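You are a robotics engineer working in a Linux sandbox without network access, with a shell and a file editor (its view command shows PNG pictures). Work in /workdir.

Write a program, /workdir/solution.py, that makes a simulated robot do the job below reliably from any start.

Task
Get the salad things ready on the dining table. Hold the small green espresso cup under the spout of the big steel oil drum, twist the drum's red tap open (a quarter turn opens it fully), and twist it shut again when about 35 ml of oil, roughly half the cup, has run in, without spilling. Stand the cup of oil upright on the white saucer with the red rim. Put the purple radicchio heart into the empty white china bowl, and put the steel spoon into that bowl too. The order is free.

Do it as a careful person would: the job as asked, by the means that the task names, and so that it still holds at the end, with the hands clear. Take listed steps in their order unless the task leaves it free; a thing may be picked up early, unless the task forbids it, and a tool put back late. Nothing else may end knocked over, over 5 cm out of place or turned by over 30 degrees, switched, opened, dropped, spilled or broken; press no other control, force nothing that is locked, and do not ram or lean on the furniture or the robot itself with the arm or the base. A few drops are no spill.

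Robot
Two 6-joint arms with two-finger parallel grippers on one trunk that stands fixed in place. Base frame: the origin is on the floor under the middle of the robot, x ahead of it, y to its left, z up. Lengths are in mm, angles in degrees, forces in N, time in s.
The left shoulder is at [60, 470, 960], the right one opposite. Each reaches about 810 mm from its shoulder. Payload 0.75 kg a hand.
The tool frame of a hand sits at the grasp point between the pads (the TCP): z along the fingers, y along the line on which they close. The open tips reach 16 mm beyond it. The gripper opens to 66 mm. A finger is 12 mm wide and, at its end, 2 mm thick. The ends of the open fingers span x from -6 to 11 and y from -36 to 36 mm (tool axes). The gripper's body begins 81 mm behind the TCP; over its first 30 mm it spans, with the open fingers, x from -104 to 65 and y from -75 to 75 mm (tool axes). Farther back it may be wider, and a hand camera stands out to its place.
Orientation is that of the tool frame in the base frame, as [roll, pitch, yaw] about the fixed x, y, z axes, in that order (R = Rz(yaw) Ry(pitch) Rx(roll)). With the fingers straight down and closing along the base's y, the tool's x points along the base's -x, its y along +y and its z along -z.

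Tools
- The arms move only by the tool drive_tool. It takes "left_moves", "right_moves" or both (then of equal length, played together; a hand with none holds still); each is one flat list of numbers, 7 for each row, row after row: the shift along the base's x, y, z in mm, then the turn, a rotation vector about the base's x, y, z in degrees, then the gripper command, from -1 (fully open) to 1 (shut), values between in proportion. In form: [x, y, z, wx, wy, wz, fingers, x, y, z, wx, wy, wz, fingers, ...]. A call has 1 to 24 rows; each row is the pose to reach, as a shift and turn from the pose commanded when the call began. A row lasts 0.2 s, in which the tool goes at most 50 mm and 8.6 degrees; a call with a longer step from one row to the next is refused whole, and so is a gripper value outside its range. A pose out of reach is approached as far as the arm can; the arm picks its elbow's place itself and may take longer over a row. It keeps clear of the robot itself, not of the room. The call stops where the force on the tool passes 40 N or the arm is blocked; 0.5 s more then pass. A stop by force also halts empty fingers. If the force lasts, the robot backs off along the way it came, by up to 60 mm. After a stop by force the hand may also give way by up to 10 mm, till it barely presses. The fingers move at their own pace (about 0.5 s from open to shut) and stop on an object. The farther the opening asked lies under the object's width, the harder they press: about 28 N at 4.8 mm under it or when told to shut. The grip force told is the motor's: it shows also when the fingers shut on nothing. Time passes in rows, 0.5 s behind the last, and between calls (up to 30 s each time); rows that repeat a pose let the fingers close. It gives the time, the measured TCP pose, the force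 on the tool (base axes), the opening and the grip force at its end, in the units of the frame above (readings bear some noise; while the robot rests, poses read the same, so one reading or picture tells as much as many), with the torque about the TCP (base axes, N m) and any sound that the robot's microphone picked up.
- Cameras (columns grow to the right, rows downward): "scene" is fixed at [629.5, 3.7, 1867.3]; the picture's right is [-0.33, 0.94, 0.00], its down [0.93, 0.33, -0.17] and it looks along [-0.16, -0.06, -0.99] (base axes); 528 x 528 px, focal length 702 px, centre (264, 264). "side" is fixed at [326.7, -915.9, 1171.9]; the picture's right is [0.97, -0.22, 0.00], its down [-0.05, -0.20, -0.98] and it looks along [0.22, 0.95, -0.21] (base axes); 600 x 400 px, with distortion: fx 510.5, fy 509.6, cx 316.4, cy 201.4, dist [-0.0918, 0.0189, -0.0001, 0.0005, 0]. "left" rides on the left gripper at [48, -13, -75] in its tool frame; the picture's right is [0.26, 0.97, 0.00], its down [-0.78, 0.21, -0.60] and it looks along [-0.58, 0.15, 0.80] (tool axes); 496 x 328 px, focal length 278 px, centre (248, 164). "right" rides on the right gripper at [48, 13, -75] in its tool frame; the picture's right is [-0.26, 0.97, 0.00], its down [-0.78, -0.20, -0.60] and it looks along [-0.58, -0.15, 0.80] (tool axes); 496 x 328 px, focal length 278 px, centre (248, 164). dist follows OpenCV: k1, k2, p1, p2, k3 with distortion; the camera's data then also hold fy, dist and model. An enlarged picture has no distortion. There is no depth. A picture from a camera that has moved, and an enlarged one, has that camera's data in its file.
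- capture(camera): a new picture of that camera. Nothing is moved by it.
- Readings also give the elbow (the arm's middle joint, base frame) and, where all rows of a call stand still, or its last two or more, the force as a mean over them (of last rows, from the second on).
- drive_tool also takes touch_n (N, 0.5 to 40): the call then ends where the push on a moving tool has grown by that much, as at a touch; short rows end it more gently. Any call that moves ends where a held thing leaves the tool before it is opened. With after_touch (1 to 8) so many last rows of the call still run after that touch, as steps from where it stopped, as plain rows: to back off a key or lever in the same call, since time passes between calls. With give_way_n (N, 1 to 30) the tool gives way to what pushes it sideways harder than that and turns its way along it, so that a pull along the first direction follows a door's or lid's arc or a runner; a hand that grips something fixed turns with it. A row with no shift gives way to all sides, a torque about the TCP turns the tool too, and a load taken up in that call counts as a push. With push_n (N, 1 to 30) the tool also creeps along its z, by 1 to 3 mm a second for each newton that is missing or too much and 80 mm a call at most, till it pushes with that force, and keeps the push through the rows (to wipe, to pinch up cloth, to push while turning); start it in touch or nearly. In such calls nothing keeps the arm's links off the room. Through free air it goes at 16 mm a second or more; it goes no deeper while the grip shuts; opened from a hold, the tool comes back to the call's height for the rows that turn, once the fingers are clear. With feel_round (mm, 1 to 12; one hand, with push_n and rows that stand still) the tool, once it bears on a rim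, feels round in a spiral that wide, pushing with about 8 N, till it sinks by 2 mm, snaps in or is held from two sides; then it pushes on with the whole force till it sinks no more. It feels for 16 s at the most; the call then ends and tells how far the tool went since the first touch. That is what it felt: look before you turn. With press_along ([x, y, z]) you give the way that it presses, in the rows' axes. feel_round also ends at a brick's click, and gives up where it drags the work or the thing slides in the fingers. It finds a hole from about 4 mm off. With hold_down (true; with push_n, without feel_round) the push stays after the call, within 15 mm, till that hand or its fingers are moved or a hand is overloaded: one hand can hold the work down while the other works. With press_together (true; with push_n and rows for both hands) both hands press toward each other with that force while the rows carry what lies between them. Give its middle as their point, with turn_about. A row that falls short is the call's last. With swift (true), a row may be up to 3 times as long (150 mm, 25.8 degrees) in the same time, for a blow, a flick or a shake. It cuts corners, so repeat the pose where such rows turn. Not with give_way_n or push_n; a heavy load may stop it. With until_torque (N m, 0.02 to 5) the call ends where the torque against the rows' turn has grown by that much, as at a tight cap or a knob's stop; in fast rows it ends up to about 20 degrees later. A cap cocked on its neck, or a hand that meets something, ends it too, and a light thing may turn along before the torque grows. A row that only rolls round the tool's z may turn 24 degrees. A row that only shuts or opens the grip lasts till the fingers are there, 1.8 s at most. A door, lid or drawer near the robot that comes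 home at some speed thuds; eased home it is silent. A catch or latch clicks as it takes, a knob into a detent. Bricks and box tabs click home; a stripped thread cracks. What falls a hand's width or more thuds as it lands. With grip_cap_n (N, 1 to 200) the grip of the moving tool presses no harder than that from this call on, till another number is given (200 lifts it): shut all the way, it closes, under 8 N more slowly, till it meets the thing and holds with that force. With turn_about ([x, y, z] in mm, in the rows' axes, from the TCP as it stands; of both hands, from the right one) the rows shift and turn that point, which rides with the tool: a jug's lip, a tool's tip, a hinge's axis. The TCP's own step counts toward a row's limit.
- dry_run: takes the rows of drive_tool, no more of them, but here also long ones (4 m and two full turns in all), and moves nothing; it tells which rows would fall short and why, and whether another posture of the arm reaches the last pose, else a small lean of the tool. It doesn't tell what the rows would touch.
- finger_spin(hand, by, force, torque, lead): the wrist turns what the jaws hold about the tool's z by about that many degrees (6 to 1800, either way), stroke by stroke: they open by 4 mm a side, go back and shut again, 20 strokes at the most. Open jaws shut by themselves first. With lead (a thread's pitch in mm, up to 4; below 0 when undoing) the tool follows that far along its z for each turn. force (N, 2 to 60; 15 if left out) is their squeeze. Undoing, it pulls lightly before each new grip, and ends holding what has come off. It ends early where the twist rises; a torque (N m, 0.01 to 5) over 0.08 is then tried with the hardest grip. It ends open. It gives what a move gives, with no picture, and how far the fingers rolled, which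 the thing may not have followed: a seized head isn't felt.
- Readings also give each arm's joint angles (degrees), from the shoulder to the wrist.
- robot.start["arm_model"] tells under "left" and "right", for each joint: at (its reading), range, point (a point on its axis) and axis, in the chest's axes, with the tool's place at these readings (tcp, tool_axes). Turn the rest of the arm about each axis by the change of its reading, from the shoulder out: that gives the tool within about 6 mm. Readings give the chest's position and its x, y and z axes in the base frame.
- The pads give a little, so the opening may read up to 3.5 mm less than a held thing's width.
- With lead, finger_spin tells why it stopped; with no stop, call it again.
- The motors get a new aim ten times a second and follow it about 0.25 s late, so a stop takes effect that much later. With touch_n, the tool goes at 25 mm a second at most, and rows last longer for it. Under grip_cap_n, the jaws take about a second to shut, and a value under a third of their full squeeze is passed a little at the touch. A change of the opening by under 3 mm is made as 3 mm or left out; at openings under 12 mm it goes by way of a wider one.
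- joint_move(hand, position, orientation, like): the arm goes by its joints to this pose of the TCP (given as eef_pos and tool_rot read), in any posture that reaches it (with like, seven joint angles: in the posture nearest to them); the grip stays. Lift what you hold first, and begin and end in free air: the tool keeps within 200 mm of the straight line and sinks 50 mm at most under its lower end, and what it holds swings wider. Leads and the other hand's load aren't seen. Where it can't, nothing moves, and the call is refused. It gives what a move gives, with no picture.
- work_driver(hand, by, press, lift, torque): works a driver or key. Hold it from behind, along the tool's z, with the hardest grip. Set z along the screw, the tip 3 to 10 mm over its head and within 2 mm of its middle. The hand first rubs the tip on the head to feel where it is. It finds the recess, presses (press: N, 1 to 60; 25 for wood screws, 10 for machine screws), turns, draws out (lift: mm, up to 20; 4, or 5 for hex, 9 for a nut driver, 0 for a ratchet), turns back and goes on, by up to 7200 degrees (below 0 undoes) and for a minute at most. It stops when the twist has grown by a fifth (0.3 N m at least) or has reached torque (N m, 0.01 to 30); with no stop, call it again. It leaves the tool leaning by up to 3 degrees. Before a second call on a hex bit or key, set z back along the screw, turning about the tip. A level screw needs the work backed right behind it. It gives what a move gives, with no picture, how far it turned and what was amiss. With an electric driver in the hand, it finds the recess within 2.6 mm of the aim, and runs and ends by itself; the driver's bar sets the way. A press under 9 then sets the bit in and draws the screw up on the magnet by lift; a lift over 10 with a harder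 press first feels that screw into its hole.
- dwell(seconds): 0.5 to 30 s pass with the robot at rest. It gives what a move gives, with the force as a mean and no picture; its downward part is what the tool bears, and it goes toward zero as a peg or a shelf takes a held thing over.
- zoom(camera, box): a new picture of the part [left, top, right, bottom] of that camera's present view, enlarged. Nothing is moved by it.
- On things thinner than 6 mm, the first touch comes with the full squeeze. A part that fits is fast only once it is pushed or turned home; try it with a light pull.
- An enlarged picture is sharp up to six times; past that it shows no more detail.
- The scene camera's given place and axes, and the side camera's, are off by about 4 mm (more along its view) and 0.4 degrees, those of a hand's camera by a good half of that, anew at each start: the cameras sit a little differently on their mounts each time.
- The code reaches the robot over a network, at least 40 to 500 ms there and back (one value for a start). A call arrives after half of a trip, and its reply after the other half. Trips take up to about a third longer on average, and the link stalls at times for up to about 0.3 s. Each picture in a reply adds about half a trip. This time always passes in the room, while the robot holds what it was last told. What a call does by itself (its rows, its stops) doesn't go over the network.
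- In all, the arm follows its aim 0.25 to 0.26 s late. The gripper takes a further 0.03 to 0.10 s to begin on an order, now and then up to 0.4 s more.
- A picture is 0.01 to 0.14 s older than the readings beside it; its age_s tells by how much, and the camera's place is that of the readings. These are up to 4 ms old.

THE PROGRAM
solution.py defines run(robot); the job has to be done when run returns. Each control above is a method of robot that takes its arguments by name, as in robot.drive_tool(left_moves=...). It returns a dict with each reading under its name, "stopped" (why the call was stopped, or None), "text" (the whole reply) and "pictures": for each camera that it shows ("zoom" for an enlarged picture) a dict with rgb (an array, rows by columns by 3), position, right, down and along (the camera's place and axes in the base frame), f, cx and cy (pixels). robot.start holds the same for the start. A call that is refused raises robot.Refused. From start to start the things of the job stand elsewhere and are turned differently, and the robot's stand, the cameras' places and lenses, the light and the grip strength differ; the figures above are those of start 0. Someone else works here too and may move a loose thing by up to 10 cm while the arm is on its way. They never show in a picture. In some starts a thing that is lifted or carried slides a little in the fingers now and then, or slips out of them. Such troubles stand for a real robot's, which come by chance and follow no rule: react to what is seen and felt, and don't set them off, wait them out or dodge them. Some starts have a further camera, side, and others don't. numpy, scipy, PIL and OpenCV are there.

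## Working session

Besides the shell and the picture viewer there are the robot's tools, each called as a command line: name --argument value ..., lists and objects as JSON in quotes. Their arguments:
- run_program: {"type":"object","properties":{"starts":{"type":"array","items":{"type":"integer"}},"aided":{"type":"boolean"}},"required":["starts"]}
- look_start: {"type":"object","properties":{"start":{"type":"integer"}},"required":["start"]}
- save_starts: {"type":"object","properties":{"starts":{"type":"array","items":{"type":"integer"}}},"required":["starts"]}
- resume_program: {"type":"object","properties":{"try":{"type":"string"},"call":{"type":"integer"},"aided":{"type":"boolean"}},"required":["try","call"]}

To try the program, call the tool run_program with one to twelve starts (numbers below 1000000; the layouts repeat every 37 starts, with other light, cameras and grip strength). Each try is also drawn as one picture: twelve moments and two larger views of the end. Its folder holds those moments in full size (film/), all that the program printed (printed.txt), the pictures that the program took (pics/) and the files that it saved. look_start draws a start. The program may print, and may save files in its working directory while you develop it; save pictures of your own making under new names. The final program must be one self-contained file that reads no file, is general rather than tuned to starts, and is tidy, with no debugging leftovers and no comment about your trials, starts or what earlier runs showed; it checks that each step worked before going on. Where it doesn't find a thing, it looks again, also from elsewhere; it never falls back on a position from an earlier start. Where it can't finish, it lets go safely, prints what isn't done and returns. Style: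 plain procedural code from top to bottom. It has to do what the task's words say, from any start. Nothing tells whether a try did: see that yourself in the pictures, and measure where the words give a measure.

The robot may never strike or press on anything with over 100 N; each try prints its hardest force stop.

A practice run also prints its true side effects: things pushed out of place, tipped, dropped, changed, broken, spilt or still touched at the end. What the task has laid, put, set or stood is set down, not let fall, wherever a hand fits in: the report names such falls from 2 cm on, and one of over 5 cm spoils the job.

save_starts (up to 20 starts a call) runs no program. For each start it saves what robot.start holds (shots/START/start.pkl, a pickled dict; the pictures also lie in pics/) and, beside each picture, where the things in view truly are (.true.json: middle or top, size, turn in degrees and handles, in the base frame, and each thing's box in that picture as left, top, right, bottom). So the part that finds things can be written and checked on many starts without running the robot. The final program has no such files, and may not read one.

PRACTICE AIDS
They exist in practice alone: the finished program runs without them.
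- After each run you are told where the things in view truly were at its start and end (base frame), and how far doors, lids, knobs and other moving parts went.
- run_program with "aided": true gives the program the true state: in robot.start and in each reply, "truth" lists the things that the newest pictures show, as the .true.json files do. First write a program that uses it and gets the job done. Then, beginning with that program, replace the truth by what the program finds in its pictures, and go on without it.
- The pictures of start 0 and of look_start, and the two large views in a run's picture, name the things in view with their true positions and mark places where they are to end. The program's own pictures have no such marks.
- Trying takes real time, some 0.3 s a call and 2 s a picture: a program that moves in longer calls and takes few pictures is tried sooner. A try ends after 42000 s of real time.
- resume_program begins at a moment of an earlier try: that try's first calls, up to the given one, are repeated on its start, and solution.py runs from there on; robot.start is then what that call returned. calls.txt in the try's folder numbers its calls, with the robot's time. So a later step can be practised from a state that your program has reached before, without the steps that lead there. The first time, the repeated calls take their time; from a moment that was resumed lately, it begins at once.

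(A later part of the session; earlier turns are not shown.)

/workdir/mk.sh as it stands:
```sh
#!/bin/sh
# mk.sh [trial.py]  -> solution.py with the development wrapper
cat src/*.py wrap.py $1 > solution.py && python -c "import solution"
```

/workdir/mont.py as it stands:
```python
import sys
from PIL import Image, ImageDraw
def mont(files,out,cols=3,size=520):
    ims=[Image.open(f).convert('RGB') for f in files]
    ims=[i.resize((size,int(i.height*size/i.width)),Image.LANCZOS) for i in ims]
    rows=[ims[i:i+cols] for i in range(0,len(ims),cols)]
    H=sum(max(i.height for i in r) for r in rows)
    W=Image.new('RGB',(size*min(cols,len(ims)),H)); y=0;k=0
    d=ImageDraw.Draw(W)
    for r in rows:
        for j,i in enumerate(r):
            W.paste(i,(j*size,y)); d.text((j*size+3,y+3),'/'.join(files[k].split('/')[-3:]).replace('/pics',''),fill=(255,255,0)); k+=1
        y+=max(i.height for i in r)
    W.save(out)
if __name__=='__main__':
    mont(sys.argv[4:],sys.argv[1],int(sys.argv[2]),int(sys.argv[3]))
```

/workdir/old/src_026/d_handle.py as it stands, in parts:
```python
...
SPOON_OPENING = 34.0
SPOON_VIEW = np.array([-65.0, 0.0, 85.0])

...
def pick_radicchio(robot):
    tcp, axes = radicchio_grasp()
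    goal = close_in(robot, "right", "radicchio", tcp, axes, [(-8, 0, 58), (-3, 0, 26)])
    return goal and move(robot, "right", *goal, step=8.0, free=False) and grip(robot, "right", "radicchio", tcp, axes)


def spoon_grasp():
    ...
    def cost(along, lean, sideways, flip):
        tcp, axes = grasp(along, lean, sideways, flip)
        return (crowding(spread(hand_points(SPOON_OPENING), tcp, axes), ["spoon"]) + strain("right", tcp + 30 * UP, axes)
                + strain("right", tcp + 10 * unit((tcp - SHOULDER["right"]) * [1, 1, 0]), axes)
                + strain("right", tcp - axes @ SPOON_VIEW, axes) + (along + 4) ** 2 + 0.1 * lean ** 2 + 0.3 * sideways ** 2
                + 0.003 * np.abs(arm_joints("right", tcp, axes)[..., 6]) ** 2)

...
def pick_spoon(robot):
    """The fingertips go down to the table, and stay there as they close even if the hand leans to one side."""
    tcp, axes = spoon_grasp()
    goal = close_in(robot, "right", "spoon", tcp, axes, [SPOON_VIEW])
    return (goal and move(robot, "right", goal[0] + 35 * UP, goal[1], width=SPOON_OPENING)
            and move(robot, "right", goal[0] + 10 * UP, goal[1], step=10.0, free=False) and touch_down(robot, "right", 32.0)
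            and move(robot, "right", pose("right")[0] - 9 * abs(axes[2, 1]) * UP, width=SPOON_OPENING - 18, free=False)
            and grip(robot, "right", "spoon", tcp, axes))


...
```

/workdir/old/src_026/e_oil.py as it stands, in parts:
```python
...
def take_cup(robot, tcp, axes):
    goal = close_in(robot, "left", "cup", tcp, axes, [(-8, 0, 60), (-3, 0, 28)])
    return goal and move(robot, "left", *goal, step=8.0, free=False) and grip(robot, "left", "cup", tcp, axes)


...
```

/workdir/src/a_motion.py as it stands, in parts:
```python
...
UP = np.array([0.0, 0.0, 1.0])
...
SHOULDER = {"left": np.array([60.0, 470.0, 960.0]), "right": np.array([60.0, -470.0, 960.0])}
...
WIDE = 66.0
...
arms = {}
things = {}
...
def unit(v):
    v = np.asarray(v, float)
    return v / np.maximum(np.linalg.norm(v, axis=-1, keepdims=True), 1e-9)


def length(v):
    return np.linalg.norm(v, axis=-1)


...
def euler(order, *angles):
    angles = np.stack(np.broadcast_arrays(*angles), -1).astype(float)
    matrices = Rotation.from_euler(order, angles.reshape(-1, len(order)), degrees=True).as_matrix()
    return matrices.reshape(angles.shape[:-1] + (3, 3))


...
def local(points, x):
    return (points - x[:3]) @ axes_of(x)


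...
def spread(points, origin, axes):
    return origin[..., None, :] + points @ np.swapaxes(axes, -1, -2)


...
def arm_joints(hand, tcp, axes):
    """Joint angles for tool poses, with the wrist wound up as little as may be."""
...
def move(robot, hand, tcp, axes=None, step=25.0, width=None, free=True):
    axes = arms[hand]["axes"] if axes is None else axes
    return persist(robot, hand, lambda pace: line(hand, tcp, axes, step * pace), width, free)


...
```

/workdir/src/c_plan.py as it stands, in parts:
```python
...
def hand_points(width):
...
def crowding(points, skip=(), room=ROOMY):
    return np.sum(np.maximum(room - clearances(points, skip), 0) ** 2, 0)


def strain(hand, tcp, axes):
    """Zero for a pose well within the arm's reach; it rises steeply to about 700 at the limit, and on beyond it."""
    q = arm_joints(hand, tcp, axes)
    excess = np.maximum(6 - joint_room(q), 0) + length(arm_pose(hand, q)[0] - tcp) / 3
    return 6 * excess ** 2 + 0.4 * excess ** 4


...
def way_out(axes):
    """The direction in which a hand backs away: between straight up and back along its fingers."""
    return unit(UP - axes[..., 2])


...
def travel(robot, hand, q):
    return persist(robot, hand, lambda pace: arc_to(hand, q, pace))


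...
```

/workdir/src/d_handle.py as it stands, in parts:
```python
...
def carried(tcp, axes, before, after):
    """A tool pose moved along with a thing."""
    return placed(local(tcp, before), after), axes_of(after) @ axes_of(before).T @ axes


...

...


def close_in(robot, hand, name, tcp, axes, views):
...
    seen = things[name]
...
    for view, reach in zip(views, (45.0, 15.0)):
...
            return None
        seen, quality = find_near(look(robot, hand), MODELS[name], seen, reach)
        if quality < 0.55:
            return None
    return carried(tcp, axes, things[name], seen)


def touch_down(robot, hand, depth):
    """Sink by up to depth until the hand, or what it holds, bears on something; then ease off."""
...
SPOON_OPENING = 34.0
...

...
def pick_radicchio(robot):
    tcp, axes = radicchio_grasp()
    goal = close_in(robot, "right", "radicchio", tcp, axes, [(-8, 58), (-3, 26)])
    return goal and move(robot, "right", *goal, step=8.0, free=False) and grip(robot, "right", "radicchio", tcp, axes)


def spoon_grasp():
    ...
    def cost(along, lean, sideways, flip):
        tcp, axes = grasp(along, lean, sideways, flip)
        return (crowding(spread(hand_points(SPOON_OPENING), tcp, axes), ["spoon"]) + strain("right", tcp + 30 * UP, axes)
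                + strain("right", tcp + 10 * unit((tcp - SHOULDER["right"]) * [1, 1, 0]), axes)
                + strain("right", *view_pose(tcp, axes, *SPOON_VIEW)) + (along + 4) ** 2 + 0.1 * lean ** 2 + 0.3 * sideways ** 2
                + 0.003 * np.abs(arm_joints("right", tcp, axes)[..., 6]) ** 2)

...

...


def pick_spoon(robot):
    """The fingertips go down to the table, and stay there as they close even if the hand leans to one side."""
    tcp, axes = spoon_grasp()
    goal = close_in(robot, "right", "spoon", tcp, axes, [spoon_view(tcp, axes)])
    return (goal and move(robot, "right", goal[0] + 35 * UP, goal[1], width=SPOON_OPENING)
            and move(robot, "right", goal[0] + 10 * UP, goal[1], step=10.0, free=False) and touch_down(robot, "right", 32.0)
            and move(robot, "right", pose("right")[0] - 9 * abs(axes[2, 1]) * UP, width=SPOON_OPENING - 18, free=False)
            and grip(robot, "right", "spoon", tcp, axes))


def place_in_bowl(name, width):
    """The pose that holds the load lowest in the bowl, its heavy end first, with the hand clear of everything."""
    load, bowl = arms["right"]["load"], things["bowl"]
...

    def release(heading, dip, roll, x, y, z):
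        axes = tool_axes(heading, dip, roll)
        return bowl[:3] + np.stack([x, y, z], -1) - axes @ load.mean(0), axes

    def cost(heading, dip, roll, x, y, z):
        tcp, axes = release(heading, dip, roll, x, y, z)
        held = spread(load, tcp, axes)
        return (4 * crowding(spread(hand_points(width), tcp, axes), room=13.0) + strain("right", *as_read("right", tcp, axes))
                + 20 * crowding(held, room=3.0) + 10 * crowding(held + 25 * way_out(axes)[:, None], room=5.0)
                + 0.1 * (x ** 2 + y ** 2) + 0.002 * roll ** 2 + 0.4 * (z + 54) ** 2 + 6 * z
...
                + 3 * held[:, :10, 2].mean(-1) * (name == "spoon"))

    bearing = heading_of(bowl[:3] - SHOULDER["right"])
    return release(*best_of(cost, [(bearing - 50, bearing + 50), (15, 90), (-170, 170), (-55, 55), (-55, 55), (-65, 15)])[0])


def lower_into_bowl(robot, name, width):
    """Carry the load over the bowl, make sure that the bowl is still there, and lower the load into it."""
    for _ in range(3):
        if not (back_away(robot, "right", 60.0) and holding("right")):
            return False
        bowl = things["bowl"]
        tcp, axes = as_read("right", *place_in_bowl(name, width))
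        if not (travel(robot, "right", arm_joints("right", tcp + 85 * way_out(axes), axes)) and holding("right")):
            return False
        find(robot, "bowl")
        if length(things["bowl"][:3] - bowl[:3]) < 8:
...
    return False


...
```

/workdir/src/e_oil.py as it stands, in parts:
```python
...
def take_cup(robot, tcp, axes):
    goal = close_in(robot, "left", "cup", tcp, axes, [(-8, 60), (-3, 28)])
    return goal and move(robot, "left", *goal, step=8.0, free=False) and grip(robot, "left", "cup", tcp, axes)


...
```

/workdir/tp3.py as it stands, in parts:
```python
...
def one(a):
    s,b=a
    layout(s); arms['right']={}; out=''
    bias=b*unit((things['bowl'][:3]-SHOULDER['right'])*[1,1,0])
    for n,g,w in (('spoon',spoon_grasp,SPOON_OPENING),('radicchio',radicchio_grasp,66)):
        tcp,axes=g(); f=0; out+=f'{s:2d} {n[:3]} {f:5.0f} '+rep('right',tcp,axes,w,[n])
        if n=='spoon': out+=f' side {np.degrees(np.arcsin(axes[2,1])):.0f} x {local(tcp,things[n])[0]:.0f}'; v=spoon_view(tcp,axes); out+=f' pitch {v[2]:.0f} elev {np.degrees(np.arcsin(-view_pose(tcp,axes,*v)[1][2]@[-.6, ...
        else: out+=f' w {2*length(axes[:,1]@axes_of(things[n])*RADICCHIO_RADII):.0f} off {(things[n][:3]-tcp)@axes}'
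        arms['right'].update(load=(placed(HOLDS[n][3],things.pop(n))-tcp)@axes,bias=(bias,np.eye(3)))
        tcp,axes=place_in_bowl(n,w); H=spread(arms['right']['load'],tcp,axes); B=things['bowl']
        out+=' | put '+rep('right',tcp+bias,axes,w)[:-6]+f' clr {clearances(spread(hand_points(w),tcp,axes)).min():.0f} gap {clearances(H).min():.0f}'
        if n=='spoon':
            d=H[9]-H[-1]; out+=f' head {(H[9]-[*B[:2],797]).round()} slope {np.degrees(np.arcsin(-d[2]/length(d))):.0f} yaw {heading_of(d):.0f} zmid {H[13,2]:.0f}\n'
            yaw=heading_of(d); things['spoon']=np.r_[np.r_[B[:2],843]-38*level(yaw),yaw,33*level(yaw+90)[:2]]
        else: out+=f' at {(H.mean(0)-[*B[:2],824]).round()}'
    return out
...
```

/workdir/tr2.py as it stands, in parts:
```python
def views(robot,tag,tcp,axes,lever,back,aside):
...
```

```bash
cd /workdir && python - <<'E'
import re
p='src/d_handle.py'; s=open(p).read()
s=s.replace('''def close_in(robot, hand, name, tcp, axes, views):
    """Look at a thing from each view, its place in the tool frame; gives the planned grasp as the arm must read it."""
    seen = things[name]
    travel(robot, hand, arm_joints(hand, tcp - axes @ views[0] + 45 * way_out(axes), axes))
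    for view, reach in zip(views, (45.0, 15.0)):
        goal, goal_axes = carried(tcp, axes, things[name], seen)
        if not move(robot, hand, goal - goal_axes @ view, goal_axes, width=WIDE):
            return None
''','''def view_pose(tcp, axes, x, z, pitch=0.0):
    """A pose from which to look at a grasp: pitched about the closing line, with the grasp point at x, z in its frame."""
    axes = axes @ euler("Y", pitch)
    return tcp - axes @ [x, 0, z], axes


def close_in(robot, hand, name, tcp, axes, views):
    """Look at a thing from each view in turn; gives the planned grasp as the arm must read it."""
    seen = things[name]
    first, first_axes = view_pose(tcp, axes, *views[0])
    travel(robot, hand, arm_joints(hand, first + 45 * way_out(first_axes), first_axes))
    for view, reach in zip(views, (45.0, 15.0)):
        if not move(robot, hand, *view_pose(*carried(tcp, axes, things[name], seen), *view), width=WIDE):
            return None
''')
s=s.replace('SPOON_VIEW = np.array([-65.0, 0.0, 85.0])','SPOON_VIEW = (-78.0, 105.0)')
s=s.replace('[(-8, 0, 58), (-3, 0, 26)]','[(-8, 58), (-3, 26)]')
s=s.replace('''                + strain("right", tcp - axes @ SPOON_VIEW, axes) + (along''','''                + strain("right", *view_pose(tcp, axes, *SPOON_VIEW)) + (along''')
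s=s.replace('''def pick_spoon(robot):''','''def spoon_view(tcp, axes):
    """The camera looks down as steeply as the reach allows: at a grazing angle it misjudges the distance."""
    pitches = np.arange(0.0, 55.0, 2.0)
    tcps, frames = view_pose(tcp, axes, *SPOON_VIEW, pitches)
    cost = (strain("right", tcps + 45 * way_out(frames), frames) + crowding(spread(hand_points(WIDE), tcps, frames))
            + 500 * np.maximum(frames[:, 2] @ [-0.6, 0, 0.8], -0.9))
    return (*SPOON_VIEW, pitches[cost.argmin()])


def pick_spoon(robot):''')
s=s.replace('tcp, axes, [SPOON_VIEW])','tcp, axes, [spoon_view(tcp, axes)])')
s=s.replace('''    load, bowl = arms["right"]["load"], things["bowl"]
''','''    load, bowl = arms["right"]["load"], things["bowl"]
    next_grasp = things["radicchio"][:2] - 70 * unit(things["radicchio"][:2] - SHOULDER["right"][:2]) if "radicchio" in things else np.inf
''')
s=s.replace('''                + 3 * held[:, :10, 2].mean(-1) * (name == "spoon"))''','''                + 0.1 * np.maximum(160 - length(held[:, -1, :2] - next_grasp), 0) ** 2
                + 3 * held[:, :10, 2].mean(-1) * (name == "spoon"))''')
s=s.replace('''            return move(robot, "right", tcp, axes, step=12.0, free=False)
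    return False
''','''            arrived = move(robot, "right", tcp + 20 * UP, axes, step=12.0, free=False)
            touch_down(robot, "right", 18.0)
            return arrived
    return False
''')
open(p,'w').write(s)
p='src/e_oil.py'; s=open(p).read()
s=s.replace('[(-8, 0, 60), (-3, 0, 28)]','[(-8, 60), (-3, 28)]')
open(p,'w').write(s)
p='tp3.py'; s=open(p).read()
s=s.replace("""x {local(tcp,things[n])[0]:.0f}'""","""x {local(tcp,things[n])[0]:.0f}'; v=spoon_view(tcp,axes); out+=f' pitch {v[2]:.0f} elev {np.degrees(np.arcsin(-view_pose(tcp,axes,*v)[1][2]@[-.6,0,.8])):.0f}'""")
open(p,'w').write(s)
E
head -12 tv.py; ./mk.sh && python tp3.py "[(s,0) for s in range(27)]" | cut -c1-230
```

```text
import glob
for f in sorted(glob.glob('src/*.py')): exec(open(f).read())
import dev,time,sys
from PIL import Image
np.set_printoptions(precision=1,suppress=True,linewidth=200)
NAMES={'cup':'espresso cup','saucer':'saucer','radicchio':'radicchio heart','bowl':'china bowl','spoon':'spoon','lever':'oil tap'}
def true_pose(T,n):
    t=T.get(NAMES[n])
    if t is None: return None
    c=np.array(t['centre'],float); yaw=t.get('yaw',0)
    if n=='cup': c=c-11*level(yaw)
    if n=='saucer': c[2]=803
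 0 spo     0 hdr[31 73  0] q[46 70 -1 48  4] clr 0/16 side -0 x -0 pitch 16 elev 53 | put hdr[15 47  0] q[61 40 -9 37 13] clr clr 11 gap 2 head [-18.  -5.  14.] slope 25 yaw -165 zmid 847
 0 rad     0 hdr[25 33 -4] q[ 64  48 -47  16  50] clr 10/11 w 61 off [1.  0.1 1.7] | put hdr[19 68  3] q[58 39 -1 62  7] clr clr 10 gap 2 at [-30.  -8.  27.]
 1 spo     0 hdr[ 73  83 -35] q[ 58  44   4  72 -70] clr -0/61 side -4 x -3 pitch 0 elev 47 | put hdr[11 49 17] q[ 63  35 -10  42  32] clr clr 12 gap 2 head [-6.  2. 10.] slope 33 yaw 171 zmid 850
 1 rad     0 hdr[25 33 -4] q[ 64  48 -47  16  50] clr 10/11 w 61 off [1.  0.1 1.7] | put hdr[52 62 15] q[ 58  39  18  60 -26] clr clr 11 gap 2 at [-23.  -6.  27.]
 2 spo     0 hdr[22 88  0] q[57 45 -1 76 18] clr 2/57 side -0 x -3 pitch 0 elev 51 | put hdr[ 2 58 38] q[ 60  38 -13  52  62] clr clr 11 gap 2 head [-27.   5.  18.] slope 22 yaw 141 zmid 848
 2 rad     0 hdr[25 33 -4] q[ 64  48 -47  16  50] clr 10/11 w 61 off [1.  0.1 1.7] | put hdr[29 66 19] q[58 39  4 59 10] clr clr 11 gap 2 at [-26.   5.  26.]
 3 spo     0 hdr[50 70  0] q[ 59  45   4  57 -13] clr -0/50 side 0 x -7 pitch 14 elev 47 | put hdr[  10   45 -101] q[ 63  33 -10  39 -86] cl clr 7 gap 3 head [-7. 34. 36.] slope 21 yaw 94 zmid 861
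 3 rad     0 hdr[19 35  0] q[ 63  48 -46  21  55] clr 11/32 w 59 off [ 0.7 -0.   1. ] | put hdr[ 7 44  3] q[ 63  35 -19  39  30] cl clr 8 gap 9 at [-28.   5.  37.]
 4 spo     0 hdr[29 89  0] q[57 46  0 76  6] clr 2/18 side -0 x -2 pitch 0 elev 52 | put hdr[ 2 58 39] q[ 60  38 -13  53  64] clr clr 11 gap 2 head [-26.   6.  18.] slope 23 yaw 139 zmid 848
 4 rad     0 hdr[25 33 -4] q[ 64  48 -47  16  50] clr 10/11 w 61 off [1.  0.1 1.7] | put hdr[27 66 19] q[58 38  2 59 13] clr clr 11 gap 2 at [-25.   6.  27.]
 5 spo     0 hdr[14 84  0] q[57 45 -3 72 26] clr 1/46 side -0 x -3 pitch 4 elev 51 | put hdr[ 32  49 -17] q[ 63  35  10  42 -33] clr clr 12 gap 2 head [-3. -6. 10.] slope 33 yaw -128 zmid 850
 5 rad     0 hdr[25 33 -4] q[ 64  48 -47  16  50] clr 10/11 w 61 off [1.  0.1 1.7] | put hdr[ 19  67 -18] q[ 58  37  -1  62 -16] clr clr 10 gap 2 at [-19. -24.  27.]
 6 spo     0 hdr[30 90  0] q[53 53  0 74 15] clr 2/44 side -0 x -4 pitch 0 elev 53 | put hdr[  -1   58 -139] q[  60   37  -15   54 -111] clr clr 11 gap 2 head [-25.   9.  18.] slope 23 yaw 134 zmid 848
 6 rad     0 hdr[33 33 -2] q[ 53  72  69  -5 -68] clr 11/12 w 60 off [0.9 0.  1.4] | put hdr[18 66 18] q[59 37 -2 60 24] clr clr 10 gap 2 at [-27.  10.  27.]
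 7 spo     0 hdr[23 89  0] q[57 45  0 76 19] clr 2/49 side 0 x -5 pitch 0 elev 52 | put hdr[   2   58 -136] q[  60   38  -13   53 -112] clr clr 11 gap 2 head [-24.  10.  18.] slope 23 yaw 133 zmid 847
 7 rad     0 hdr[25 33 -4] q[ 64  48 -47  16  50] clr 10/11 w 61 off [1.  0.1 1.7] | put hdr[21 65 19] q[58 38 -1 59 21] clr clr 11 gap 2 at [-25.   9.  26.]
 8 spo     0 hdr[13 90  0] q[56 47  0 77 27] clr 2/63 side -0 x -4 pitch 0 elev 53 | put hdr[ 1 58 41] q[ 60  38 -13  53  67] clr clr 11 gap 2 head [-25.   8.  18.] slope 23 yaw 136 zmid 848
 8 rad     0 hdr[25 33 -4] q[ 64  48 -47  16  50] clr 10/11 w 61 off [1.  0.1 1.7] | put hdr[24 65 19] q[58 38  1 59 17] clr clr 11 gap 2 at [-25.   8.  27.]
 9 spo     0 hdr[-20  83 -81] q[ 57  45  -6  74 -23] clr -0/16 side -7 x -3 pitch 2 elev 53 | put hdr[ 34  50 -22] q[ 62  34  11  45 -40] clr clr 11 gap 2 head [-4. -6. 11.] slope 34 yaw -119 zmid 852
 9 rad     0 hdr[25 33 -4] q[ 64  48 -47  16  50] clr 10/11 w 61 off [1.  0.1 1.7] | put hdr[ 25  66 -17] q[ 58  38   3  61 -24] clr clr 10 gap 2 at [-15. -26.  27.]
10 spo     0 hdr[53 75  0] q[58 45  2 62 -6] clr 0/38 side 0 x -6 pitch 10 elev 48 | put hdr[  11   52 -116] q[ 61  36 -13  47 -94] clr clr 10 gap 2 head [-6. 21. 19.] slope 27 yaw 113 zmid 852
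10 rad     0 hdr[ 37  24 -35] q[ 71  37 -31   8  -3] clr 6/10 w 58 off [ 4.3  3.  16.7] | put hdr[26 48 13] q[54 51 -4 34 19] clr clr 11 gap 2 at [-20.  21.  24.]
11 spo     0 hdr[ 1 86  0] q[57 45 -2 75 40] clr 2/51 side -0 x -3 pitch 0 elev 49 | put hdr[ 33  49 -19] q[ 63  35  11  43 -36] clr clr 12 gap 2 head [-3. -6. 10.] slope 33 yaw -124 zmid 851
11 rad     0 hdr[25 33 -4] q[ 64  48 -47  16  50] clr 10/11 w 61 off [1.  0.1 1.7] | put hdr[ 22  67 -18] q[ 58  37   1  61 -20] clr clr 10 gap 2 at [-17. -25.  27.]
12 spo     0 hdr[-50  90   0] q[47 65  0 68 88] clr 2/45 side -0 x -4 pitch 6 elev 59 | put hdr[-1 58 41] q[ 60  38 -15  54  70] clr clr 11 gap 2 head [-24.   9.  18.] slope 23 yaw 133 zmid 848
12 rad     0 hdr[25 33 -4] q[ 64  48 -47  16  50] clr 10/11 w 61 off [1.  0.1 1.7] | put hdr[21 65 19] q[58 38 -1 59 21] clr clr 11 gap 2 at [-25.   9.  26.]
13 spo     0 hdr[76 87  0] q[ 57  45   2  76 -40] clr 2/24 side 0 x -5 pitch 0 elev 51 | put hdr[   1   59 -134] q[  59   38  -13   53 -109] clr clr 10 gap 2 head [-22.  12.  18.] slope 23 yaw 130 zmid 847
13 rad     0 hdr[25 33 -4] q[ 64  48 -47  16  50] clr 10/11 w 61 off [1.  0.1 1.7] | put hdr[18 65 18] q[59 38 -3 59 25] clr clr 11 gap 2 at [-24.  10.  26.]
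14 spo     0 hdr[-3 76 20] q[ 59  44 -11  68  72] clr -1/52 side 5 x -6 pitch 8 elev 48 | put hdr[ 33  48 119] q[ 63  33   9  42 105] cl clr 8 gap 3 head [  8. -26.  24.] slope 29 yaw -71 zmid 859
14 rad     0 hdr[41 35  0] q[63 48 -5 14  5] clr 11/27 w 59 off [ 0.7 -0.   1. ] | put hdr[31 53 -3] q[ 61  35   8  47 -16] cl clr 8 gap 3 at [-20. -18.  31.]
15 spo     0 hdr[46 83  0] q[57 45  0 70  2] clr 1/23 side -0 x -3 pitch 6 elev 52 | put hdr[ 31  48 -15] q[ 63  35   9  41 -29] clr clr 12 gap 2 head [-4. -5.  9.] slope 32 yaw -131 zmid 848
15 rad     0 hdr[25 33 -4] q[ 64  48 -47  16  50] clr 10/11 w 61 off [1.  0.1 1.7] | put hdr[ 15  68 -18] q[ 58  38  -2  62 -12] clr clr 10 gap 2 at [-21. -23.  27.]
16 spo     0 hdr[ 1 90  0] q[53 53  0 74 39] clr 2/49 side 0 x -4 pitch 0 elev 53 | put hdr[   2   58 -139] q[  60   38  -13   53 -114] clr clr 11 gap 2 head [-25.   8.  18.] slope 23 yaw 136 zmid 848
16 rad     0 hdr[25 33 -4] q[ 64  48 -47  16  50] clr 10/11 w 61 off [1.  0.1 1.7] | put hdr[25 65 19] q[58 38  1 59 16] clr clr 11 gap 2 at [-25.   8.  26.]
17 spo     0 hdr[-12  84 -61] q[ 57  46  -5  73 -11] clr -0/13 side -5 x -5 pitch 2 elev 52 | put hdr[   3   59 -134] q[  59   38  -11   53 -112] clr clr 11 gap 2 head [-23.  11.  18.] slope 23 yaw 132 zmid 847
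17 rad     0 hdr[25 33 -4] q[ 64  48 -47  16  50] clr 10/11 w 61 off [1.  0.1 1.7] | put hdr[20 65 19] q[58 38 -2 59 22] clr clr 11 gap 2 at [-24.   9.  26.]
18 spo     0 hdr[36 90  0] q[56 47  0 77  0] clr 2/19 side -0 x -5 pitch 0 elev 53 | put hdr[   1   58 -139] q[  60   37  -13   53 -113] clr clr 11 gap 2 head [-25.   9.  18.] slope 23 yaw 136 zmid 848
18 rad     0 hdr[25 33 -4] q[ 64  48 -47  16  50] clr 10/11 w 61 off [1.  0.1 1.7] | put hdr[24 65 19] q[58 38  1 59 17] clr clr 11 gap 2 at [-25.   8.  27.]
19 spo     0 hdr[56 84 90] q[58 44  2 73 72] clr 0/35 side 6 x -3 pitch 0 elev 53 | put hdr[ 0 58 41] q[ 60  38 -14  53  67] clr clr 11 gap 2 head [-26.   8.  18.] slope 23 yaw 135 zmid 848
19 rad     0 hdr[25 33 -4] q[ 64  48 -46  16  49] clr 10/10 w 61 off [1.  0.1 1.7] | put hdr[24 65 19] q[58 38  1 59 17] clr clr 11 gap 2 at [-25.   8.  27.]
20 spo     0 hdr[45 90  0] q[57 45  0 77 -7] clr 2/29 side -0 x -3 pitch 0 elev 53 | put hdr[ 4 58 41] q[ 59  38 -12  52  63] clr clr 11 gap 2 head [-25.   7.  18.] slope 23 yaw 139 zmid 848
20 rad     0 hdr[25 33 -4] q[ 64  48 -47  16  50] clr 10/11 w 61 off [1.  0.1 1.7] | put hdr[27 66 19] q[58 38  3 59 13] clr clr 11 gap 2 at [-25.   6.  26.]
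21 spo     0 hdr[42 87  0] q[57 45  0 75  1] clr 2/27 side 0 x -3 pitch 2 elev 52 | put hdr[ 2 57 35] q[ 60  37 -13  52  59] clr clr 12 gap 2 head [-27.   3.  18.] slope 22 yaw 144 zmid 848
21 rad     0 hdr[25 33 -4] q[ 64  48 -47  16  50] clr 10/11 w 61 off [1.  0.1 1.7] | put hdr[33 65 19] q[58 39  6 59  6] clr clr 11 gap 2 at [-26.   4.  27.]
22 spo     0 hdr[46 87  0] q[57 45  1 74 -9] clr 2/22 side -0 x -3 pitch 2 elev 52 | put hdr[ 33  49 -20] q[ 63  35  11  43 -37] clr clr 12 gap 2 head [-3. -6. 11.] slope 33 yaw -123 zmid 851
22 rad     0 hdr[25 33 -4] q[ 64  48 -47  16  50] clr 10/11 w 61 off [1.  0.1 1.7] | put hdr[ 22  67 -18] q[ 58  38   1  61 -21] clr clr 10 gap 2 at [-17. -25.  27.]
23 spo     0 hdr[74 90  0] q[ 57  47   0  77 -36] clr 2/38 side -0 x -4 pitch 0 elev 53 | put hdr[   2   58 -139] q[  60   38  -13   53 -114] clr clr 11 gap 2 head [-25.   8.  18.] slope 23 yaw 136 zmid 848
23 rad     0 hdr[25 33 -4] q[ 64  48 -47  16  50] clr 10/11 w 61 off [1.  0.1 1.7] | put hdr[25 65 19] q[58 38  1 59 16] clr clr 11 gap 2 at [-25.   8.  26.]
24 spo     0 hdr[30 90  0] q[56 48  0 76  5] clr 2/19 side 0 x -5 pitch 0 elev 53 | put hdr[   0   58 -139] q[  60   37  -14   54 -112] clr clr 11 gap 2 head [-25.   9.  18.] slope 23 yaw 134 zmid 848
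24 rad     0 hdr[25 33 -4] q[ 64  48 -47  16  50] clr 10/11 w 61 off [1.  0.1 1.7] | put hdr[23 65 19] q[58 38  0 59 19] clr clr 11 gap 2 at [-25.   8.  26.]
25 spo     0 hdr[45 90  0] q[57 45  0 77 -7] clr 2/31 side -0 x -3 pitch 0 elev 53 | put hdr[ 4 58 41] q[ 59  38 -12  52  63] clr clr 11 gap 2 head [-25.   7.  18.] slope 23 yaw 139 zmid 848
25 rad     0 hdr[25 33 -4] q[ 64  48 -47  16  50] clr 10/11 w 61 off [1.  0.1 1.7] | put hdr[27 66 19] q[58 38  3 59 13] clr clr 11 gap 2 at [-25.   6.  27.]
26 spo     0 hdr[54 61  0] q[ 60  45  10  47 -19] clr -1/32 side 0 x -8 pitch 20 elev 44 | put hdr[  10   45 -100] q[ 63  33 -10  39 -86] cl clr 7 gap 3 head [ 1. 31. 30.] slope 26 yaw 86 zmid 861
26 rad     0 hdr[ 8 32 40] q[ 67  41 -59  32 113] clr 0/38 w 63 off [ 3.  -2.5  7.8] | put hdr[19 46 11] q[62 35 -3 39 15] cl clr 8 gap 4 at [-28.  13.  31.]
```

run_program --starts '[37,38,46,49,56,63]' --aided true

```text
start 37: the program ran to its end; ended at 298 s after 168 calls; force stops 0; side effects: none; picture: runs/031_start37/film.png
truly, at the start (base frame, mm): espresso cup middle [405.0, 144.0, 816.0], turned -47.0 degrees; saucer middle [497.0, 15.0, 797.0], turned -154.0 degrees; radicchio heart middle [658.0, -35.0, 816.0], turned 135.0 degrees; china bowl middle [700.0, -219.0, 829.0], turned 135.0 degrees; spoon middle [546.0, -146.0, 799.0], turned -149.0 degrees; oil tap middle [592.0, 55.0, 904.0], turned to 0.0 degrees (shut 0.0, open 90.0)
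truly, at the end (base frame, mm): espresso cup middle [505.0, 2.0, 824.0], turned -82.0 degrees; saucer middle [497.0, 15.0, 797.0], turned -154.0 degrees; radicchio heart middle [668.0, -199.0, 830.0], turned 103.0 degrees; china bowl middle [700.0, -219.0, 829.0], turned 135.0 degrees; spoon middle [739.0, -212.0, 845.0], turned -172.0 degrees; oil drum middle [719.0, 182.0, 1032.0], turned -44.0 degrees
truly, parts that move: oil tap turns from 0 (shut) to 90 (open) degrees: 0 at the start, 0 to 0 on the way, -0 at the end

start 38: the program ran to its end; ended at 363 s after 176 calls; force stops 0; side effects: none; picture: runs/031_start38/film.png
truly, at the start (base frame, mm): espresso cup middle [460.0, 134.0, 816.0], turned 135.0 degrees; saucer middle [354.0, 48.0, 797.0], turned 89.0 degrees; radicchio heart middle [658.0, -35.0, 816.0], turned 135.0 degrees; china bowl middle [700.0, -219.0, 829.0], turned 135.0 degrees; spoon middle [515.0, -81.0, 799.0], turned -72.0 degrees; oil tap middle [592.0, 54.0, 904.0], turned to 0.0 degrees (shut 0.0, open 90.0)
truly, at the end (base frame, mm): espresso cup middle [361.0, 49.0, 824.0], turned 89.0 degrees; saucer middle [354.0, 48.0, 797.0], turned 89.0 degrees; radicchio heart middle [677.0, -232.0, 826.0], turned 109.0 degrees; china bowl middle [699.0, -220.0, 829.0], turned 134.0 degrees; spoon middle [748.0, -230.0, 847.0], turned 160.0 degrees; oil drum middle [718.0, 182.0, 1032.0], turned -44.0 degrees
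truly, parts that move: oil tap turns from 0 (shut) to 90 (open) degrees: 0 at the start, 0 to 0 on the way, -0 at the end

start 46: the program ran to its end; ended at 310 s after 171 calls; force stops 0; side effects: none; picture: runs/031_start46/film.png
truly, at the start (base frame, mm): espresso cup middle [410.0, 139.0, 816.0], turned -52.0 degrees; saucer middle [443.0, -16.0, 797.0], turned 17.0 degrees; radicchio heart middle [658.0, -35.0, 816.0], turned 135.0 degrees; china bowl middle [700.0, -219.0, 829.0], turned 135.0 degrees; spoon middle [548.0, -139.0, 799.0], turned -119.0 degrees; oil tap middle [592.0, 54.0, 904.0], turned to 0.0 degrees (shut 0.0, open 90.0)
truly, at the end (base frame, mm): espresso cup middle [443.0, -29.0, 824.0], turned -88.0 degrees; saucer middle [443.0, -16.0, 797.0], turned 17.0 degrees; radicchio heart middle [692.0, -252.0, 831.0], turned 147.0 degrees; china bowl middle [700.0, -219.0, 829.0], turned 135.0 degrees; spoon middle [728.0, -190.0, 845.0], turned -137.0 degrees; oil drum middle [718.0, 182.0, 1032.0], turned -44.0 degrees
truly, parts that move: oil tap turns from 0 (shut) to 90 (open) degrees: 0 at the start, 0 to 0 on the way, 0 at the end

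start 49: the program ran to its end; ended at 299 s after 172 calls; force stops 0; side effects: none; picture: runs/031_start49/film.png
truly, at the start (base frame, mm): espresso cup middle [440.0, 133.0, 816.0], turned 128.0 degrees; saucer middle [496.0, -3.0, 797.0], turned -138.0 degrees; radicchio heart middle [658.0, -35.0, 816.0], turned 135.0 degrees; china bowl middle [700.0, -219.0, 829.0], turned 135.0 degrees; spoon middle [483.0, -136.0, 799.0], turned 130.0 degrees; oil tap middle [592.0, 54.0, 904.0], turned to 0.0 degrees (shut 0.0, open 90.0)
truly, at the end (base frame, mm): espresso cup middle [495.0, 2.0, 824.0], turned 100.0 degrees; saucer middle [496.0, -3.0, 797.0], turned -138.0 degrees; radicchio heart middle [669.0, -214.0, 832.0], turned 100.0 degrees; china bowl middle [699.0, -220.0, 829.0], turned 135.0 degrees; spoon middle [733.0, -256.0, 845.0], turned 141.0 degrees; oil drum middle [718.0, 182.0, 1032.0], turned -44.0 degrees
truly, parts that move: oil tap turns from 0 (shut) to 90 (open) degrees: 0 at the start, 0 to 0 on the way, -0 at the end

start 56: the program ran to its end; ended at 333 s after 178 calls; force stops 0; side effects: none; picture: runs/031_start56/film.png
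truly, at the start (base frame, mm): espresso cup middle [526.0, 40.0, 816.0], turned -46.0 degrees; saucer middle [416.0, 103.0, 797.0], turned 57.0 degrees; radicchio heart middle [658.0, -35.0, 816.0], turned 135.0 degrees; china bowl middle [700.0, -219.0, 829.0], turned 135.0 degrees; spoon middle [520.0, -89.0, 799.0], turned 146.0 degrees; oil tap middle [592.0, 54.0, 904.0], turned to 0.0 degrees (shut 0.0, open 90.0)
truly, at the end (base frame, mm): espresso cup middle [428.0, 99.0, 824.0], turned 2.0 degrees; saucer middle [416.0, 103.0, 797.0], turned 57.0 degrees; radicchio heart middle [713.0, -241.0, 822.0], turned -35.0 degrees; china bowl middle [696.0, -213.0, 829.0], turned 140.0 degrees; spoon middle [680.0, -166.0, 843.0], turned -97.0 degrees; oil drum middle [718.0, 182.0, 1032.0], turned -44.0 degrees
truly, parts that move: oil tap turns from 0 (shut) to 90 (open) degrees: 0 at the start, 0 to 3.4 on the way, 0 at the end

start 63: the program ran to its end; ended at 459 s after 261 calls; force stops 0; side effects: none; picture: runs/031_start63/film.png
truly, at the start (base frame, mm): espresso cup middle [517.0, 118.0, 816.0], turned -31.0 degrees; saucer middle [453.0, 28.0, 797.0], turned 135.0 degrees; radicchio heart middle [673.0, -61.0, 816.0], turned -149.0 degrees; china bowl middle [771.0, -219.0, 829.0], turned 135.0 degrees; spoon middle [569.0, -17.0, 799.0], turned 54.0 degrees
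truly, at the end (base frame, mm): espresso cup middle [457.0, 16.0, 824.0], turned -93.0 degrees; saucer middle [453.0, 28.0, 797.0], turned 135.0 degrees; radicchio heart middle [777.0, -196.0, 831.0], turned -70.0 degrees; china bowl middle [766.0, -232.0, 829.0], turned 125.0 degrees; spoon middle [752.0, -272.0, 844.0], turned 81.0 degrees
truly, parts that move: oil tap turns from 0 (shut) to 90 (open) degrees: 0 at the start, 0 to 0 on the way, 0 at the end
Not done: the cup is not half full of oil (about 0 ml ran in).
```

```bash
cd /workdir
cat > brief.sh <<'E'
#!/bin/sh
# brief.sh RUN  -> key lines of each start's log
for d in runs/$1_start*; do echo "== $d"; grep -E "OIL|grip|STOP|SHORT|REFUSED|in bowl .* False|on saucer False|straddle False|twist .* False|felt None|ONE BY|TURNED|near spoon|Traceback" $d/log.txt | sed -E "s/\{'name.*//; s/OIL ([0-9.]+) .*elev/OIL \1 elev/; s/near spoon .* q/near spoon q/; s/true \[[^]]*\] //" | cut -c1-110 | tr '\n' ';' | sed 's/;/; /g'; echo; done
E
chmod +x brief.sh; ./brief.sh 031
```

```text
== runs/031_start37
[18 21s] near spoon q0.96 err [-2.  -2.  -0.1]; [26 36s] grip spoon True 6.1 bias [-6.1 -5.6 -0.5]; [50 83s] grip radicchio True 56.5 bias [-8.9 -5.  -2.7]; [75 129s] grip cup True 52.0 bias [-14.  -12.7   0.2]; [84 149s] grip cup True 52.0 bias [-15.1 -10.5  -1.9]; [121 214s] OIL 11.5 elev 46 ; [133 234s] OIL 26.3 elev 46 ; [145 254s] OIL 33.8 elev 46 ; 
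== runs/031_start38
[19 28s] near spoon q0.74 err [-5.7 -5.3 -0. ]; [27 47s] grip spoon True 4.9 bias [ -7.3 -13.6  -1.8]; [52 105s] grip radicchio True 57.5 bias [ 14.6 -11.6  -6. ]; [77 157s] grip cup True 53.5 bias [-0.4  3.5  1.6]; [86 179s] grip cup True 53.7 bias [-0.1  7.3  9.5]; [124 255s] OIL 15.6 elev 42 ; [137 279s] OIL 0.0 elev 41 ; [149 304s] OIL 48.0 elev 41 ; 
== runs/031_start46
[18 22s] near spoon q0.86 err [ 3.1 -8.6 -0. ]; [26 42s] grip spoon True 0.0 bias [ -2.8 -12.5  -2. ]; [50 89s] grip radicchio True 56.7 bias [-8.6 -6.9 -5. ]; [75 136s] grip cup True 51.8 bias [ 0.2 32.5 -5.1]; [84 157s] grip cup True 51.5 bias [ 0.6 29.7 -1.7]; [118 219s] OIL 10.9 elev 48 ; [133 243s] OIL 26.3 elev 47 ; [146 264s] OIL 33.0 elev 47 ; 
== runs/031_start49
[19 23s] near spoon q0.91 err [ 1.9 -0.9 -0.1]; [27 39s] grip spoon True 5.3 bias [ 1.9 -2.4 -2.4]; [51 86s] grip radicchio True 56.8 bias [ 4.4 -3.6 -4.4]; [76 131s] grip cup True 52.9 bias [3.5 8.2 1.3]; [85 149s] grip cup True 53.0 bias [2.2 5.4 3. ]; [120 211s] OIL 12.6 elev 47 ; [135 234s] OIL 28.8 elev 47 ; [149 255s] OIL 33.8 elev 46 ; 
== runs/031_start56
[19 24s] near spoon q0.90 err [ 0.6  8.6 -0. ]; [27 41s] grip spoon True 0.0 bias [-0.9 11.4 -0.8]; [52 93s] grip radicchio True 61.4 bias [-9.7 12.3 -0.4]; [78 144s] grip cup True 52.7 bias [-6.1  1.7  6.4]; [89 167s] grip cup True 52.9 bias [1.9 6.7 6.3]; [128 238s] OIL 12.2 elev 49 ; [142 262s] OIL 26.3 elev 48 ; [154 283s] OIL 35.1 elev 46 ; 
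== runs/031_start63
[19 22s] near spoon q0.82 err [ -6.  -10.7  -0. ]; [27 37s] grip spoon True 1.7 bias [ 3.6 -1.3 -4.4]; [53 88s] grip radicchio False 42.0 bias [ 3.6 -1.3 -4.4]; [67 119s] grip radicchio True 55.7 bias [ 5.5 10.1 -1.8]; [92 163s] grip cup True 54.9 bias [16.2 33.5 -1.5]; [101 181s] grip cup True 53.5 bias [17.6 29.6  1.2]; [127 226s] grip cup True 53.5 bias [15.4 28.1 -0.3]; [139 250s] grip cup True 53.2 bias [17.5 33.1  2.1]; [165 294s] grip cup True 53.2 bias [19.9 29.6  1.1]; [177 317s] grip cup True 53.2 bias [19.8 30.4  3.3]; [203 363s] grip cup True 53.8 bias [16.9 28.1  1.4]; [214 383s] grip cup True 52.9 bias [15.3 29.3 -0.5]; [241 428s] grip cup True 54.0 bias [16.6 29.2  2.4]; 
```

```bash
cd /workdir && ls runs/031_start38 | grep -E "oil|cup" | tr '\n' ' '; python mont.py pics/m.png 3 480 runs/031_start38/o*_oil.png; grep -E "near cup|OIL|twist" runs/031_start38/log.txt | tail -9 | cut -c1-200; sed -n '/^\[101 /,/^\[113 /p' runs/031_start63/log.txt | cut -c1-220; grep "cup offset\|top cup" runs/031_start63/log.txt | cut -c1-200; ls runs/031_start63 | grep topcup
```

```text
k124_oil.pkl k137_oil.pkl k149_oil.pkl o073_04_cup.png o075_05_cup.png o124_08_cup.png o124_09_oil.png o137_10_cup.png o137_11_oil.png o149_12_cup.png o149_13_oil.png state_077_pick_cup.pkl state_124_measure_oil.pkl state_137_measure_oil.pkl state_149_measure_oil.pkl state_155_fill_cup.pkl [118 247s] twist 8 True
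[124 255s] near cup [596.8  75.1 830.8  -0.   -3.3  -4.7] q0.57 true [602.6  72.6 826.  109.    3. ] err [-5.8  2.5  4.8]
[124 255s] OIL 15.6 [596.6  75.3 830.8   0.   -3.1  -4.3] elev 42 {'name': 'espresso cup', 'centre': [599.0, 83.0, 826.0], 'size': [77.0, 55.0, 52.0], 'yaw': 109.0, 'tilt': 3, 'foot_top_z': [798.0, 85
[131 272s] twist 8 True
[137 279s] near cup [597.5  75.4 830.4  -0.   -3.9  -5.4] q0.57 true [602.6  72.6 826.  109.    3. ] err [-5.   2.8  4.4]
[137 279s] OIL 0.0 [597.6  74.8 830.9   0.   -4.3  -5.5] elev 41 {'name': 'espresso cup', 'centre': [599.0, 83.0, 826.0], 'size': [77.0, 55.0, 52.0], 'yaw': 109.0, 'tilt': 3, 'foot_top_z': [798.0, 854
[143 297s] twist 16 True
[149 304s] near cup [597.1  74.1 831.3  -0.   -4.2  -4.6] q0.57 true [602.6  72.6 826.  109.    3. ] err [-5.5  1.5  5.3]
[149 304s] OIL 48.0 [596.8  74.2 831.5   0.   -3.8  -4.1] elev 41 {'name': 'espresso cup', 'centre': [599.0, 83.0, 826.0], 'size': [77.0, 55.0, 52.0], 'yaw': 109.0, 'tilt': 3, 'foot_top_z': [798.0, 85
[101 181s] grip cup True 53.5 bias [17.6 29.6  1.2]
[102 182s]   l 4 at [628.4 128.5 833.1] [-32.  28.  -3.] err [-0.7  0.4 -6.1] rot 0.6 gap 53.5 q [ 31.  47.  84.  -4. -13.   6.] F [ 13. -10. -12.] sag [2.  0.2] 
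[103 185s]   l 12 at [654.5  61.4 839.2] [-34.  27.  -2.] err [0.2 0.9 2. ] rot 0.3 gap 53.5 q [35. 56. 63.  5. -2. -3.] F [-21.  11.   5.] sag [1.8 0.4] 
[104 187s]   l 4 at [654.6  61.4 836.2] [-34.  27.  -3.] err [0.3 0.9 2. ] rot 0.3 gap 53.5 q [34. 57. 63.  2. -3.  0.] F [-14.   8.   6.] sag [1.6 0.6] 
[105 188s]   l 2 at [654.   61.4 833. ] [-34.  27.  -3.] err [ 0.5 -1.2  0.3] rot 0.3 gap 53.5 q [34. 57. 63.  2. -3.  0.] F [-1.  1.  4.] sag [1.8 0.4] 
[106 190s]   swivel l [ 1.4  5.  10.4 16.7 23.3 29.6 35.  38.6 40.  40. ] -> 38.3 at [675.1  94.2 831.9] gap 53.5 dq [-3.1, 0.0, 0.0, 0.0, -1.9, 0.0, 1.7] F [ 8. -4. -4.] tap -0.0 [679.0, 71.0, 902.0]
[107 190s] top cup [660.9  64.4 819.   -1.7] q0.22 true [665.8  76.4 817.  -42.    1. ] err [ -5. -12.   2.]
[107 190s] cup offset [inf inf]
[108 193s]   swivel l [ -1.4  -5.  -10.4 -16.7 -23.3 -29.6 -35.  -38.6 -40.  -40. ] -> -38.5 at [653.9  62.5 831.8] gap 53.5 dq [3.1, 0.0, 0.0, 0.1, 2.2, 0.1, -2.0] F [ 9. -6. -3.] tap -0.0 [679.0, 71.0, 902.0]
[109 195s]   l 7 at [655.6  61.8 831.5] [-34.  27.  -3.] err [ 1.7 -0.7  7.7] rot 0.6 gap 53.5 q [34. 57. 63.  4. -3. -2.] F [-15.   9.   9.] sag [1.8 0.4] 
[110 197s]   l 9 at [655.9  60.9 831. ] [-34.  26.  -3.] err [ 2.  -1.6 13.2] rot 1.3 gap 53.5 q [34. 58. 63.  2. -4.  1.] F [-11.   7.   9.] sag [1.8 0.4] 
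[111 198s]   l 2 at [656.1  61.1 830.9] [-34.  26.  -3.] err [ 0.3 -0.1  0.5] rot 0.3 gap 53.5 q [34. 58. 63.  4. -4. -1.] F [-12.   8.   5.] sag [1.8 0.4] 
[111 198s] touch True
[113 202s]   l 7 at [625.2  80.6 888.9] [-34.  26.  -2.] err [ 0.2 -0.9 -1.1] rot 0.3 gap 65.5 q [35. 44. 77.  4. -5. -2.] F [ 20. -12.  -7.] sag [1.8 0.4] 
[11 4s] top cup [501.3 112.2 816.    2.7] q0.39 true [507.6 123.7 816.  -31.    0. ] err [ -6.3 -11.4  -0. ]
[12 4s] top cup [500.7 111.8 816.   -0.7] q1.00 true [507.6 123.7 816.  -31.    0. ] err [ -6.9 -11.9   0. ]
[44 67s] top cup [500.7 111.7 816.   -1. ] q1.00 true [507.6 123.7 816.  -31.    0. ] err [ -6.9 -11.9   0. ]
[84 146s] top cup [500.7 111.7 816.   -0.9] q1.00 true [507.6 123.7 816.  -31.    0. ] err [ -6.9 -11.9   0. ]
[100 178s] top cup [613.1  97.4 816.   -1.9] q0.83 true [619.1 109.6 816.  -44.    1. ] err [ -6.  -12.2  -0. ]
[107 190s] top cup [660.9  64.4 819.   -1.7] q0.22 true [665.8  76.4 817.  -42.    1. ] err [ -5. -12.   2.]
[107 190s] cup offset [inf inf]
[118 210s] top cup [641.   33.4 816.   -1.4] q0.18 true [645.4  44.9 817.  -46.    0. ] err [ -4.4 -11.5  -1. ]
[119 210s] top cup [638.6  33.  816.   -0. ] q0.79 true [645.4  44.9 817.  -46.    0. ] err [ -6.7 -11.9  -1. ]
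[138 247s] top cup [614.4  85.  816.   -2.7] q0.94 true [620.2  97.9 816.  -64.    0. ] err [ -5.8 -12.9  -0. ]
[145 259s] top cup [661.2  62.8 819.   -3. ] q0.28 true [666.2  75.9 819.  -64.    0. ] err [ -5.  -13.1  -0. ]
[145 259s] cup offset [inf inf]
[156 279s] top cup [635.7  27.8 816.   -0.4] q0.20 true [644.7  39.1 817.  -67.    0. ] err [ -9.  -11.3  -1. ]
[157 279s] top cup [638.   26.4 816.   -0.6] q0.86 true [644.7  39.1 817.  -67.    0. ] err [ -6.7 -12.7  -1. ]
[176 314s] top cup [620.4  94.4 816.   -3. ] q0.67 true [627.3 106.7 816.  -76.    1. ] err [ -6.9 -12.3  -0. ]
[184 328s] top cup [663.2  64.6 819.   -5.9] q0.18 true [668.3  77.7 818.  -76.    1. ] err [ -5.2 -13.1   1. ]
[184 328s] cup offset [inf inf]
[195 348s] top cup [641.6  33.9 816.    0.1] q0.14 true [651.1  44.8 817.  -80.    0. ] err [ -9.4 -10.9  -1. ]
[196 348s] top cup [643.8  32.4 816.    0.8] q0.78 true [651.1  44.8 817.  -80.    0. ] err [ -7.3 -12.4  -1. ]
[213 380s] top cup [616.8  90.4 816.   -3. ] q0.72 true [623.3 102.7 816.  -76.    1. ] err [ -6.6 -12.3  -0. ]
[222 394s] top cup [657.8  61.1 819.    1.4] q0.26 true [663.5  74.7 817.  -77.    2. ] err [ -5.7 -13.6   2. ]
[222 394s] cup offset [inf inf]
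[233 414s] top cup [636.   29.3 816.    1.7] q0.20 true [644.9  42.8 816.  -79.    1. ] err [ -8.9 -13.5   0. ]
[234 414s] top cup [637.3  30.3 816.   -0.2] q0.81 true [644.9  42.8 816.  -79.    1. ] err [ -7.6 -12.5   0. ]
[246 437s] top cup [443.   12.3 842.1   1.5] q0.77 true [450.8  28.  845.  -94.    1. ] err [ -7.8 -15.7  -2.9]
[249 439s] top cup [447.9  15.4 842.1   1. ] q0.78 true [455.8  31.  844.  -94.    1. ] err [ -7.8 -15.5  -1.9]
[261 459s] top cup [449.7  13.5 824.1   0.9] q0.84 true [457.6  27.  824.  -93.    0. ] err [ -7.9 -13.5   0.1]
o107_12_topcup.png
o119_13_topcup.png
o145_16_topcup.png
o176_19_topcup.png
o184_20_topcup.png
o196_21_topcup.png
o213_24_topcup.png
o222_25_topcup.png
o246_30_topcup.png
o249_32_topcup.png
```

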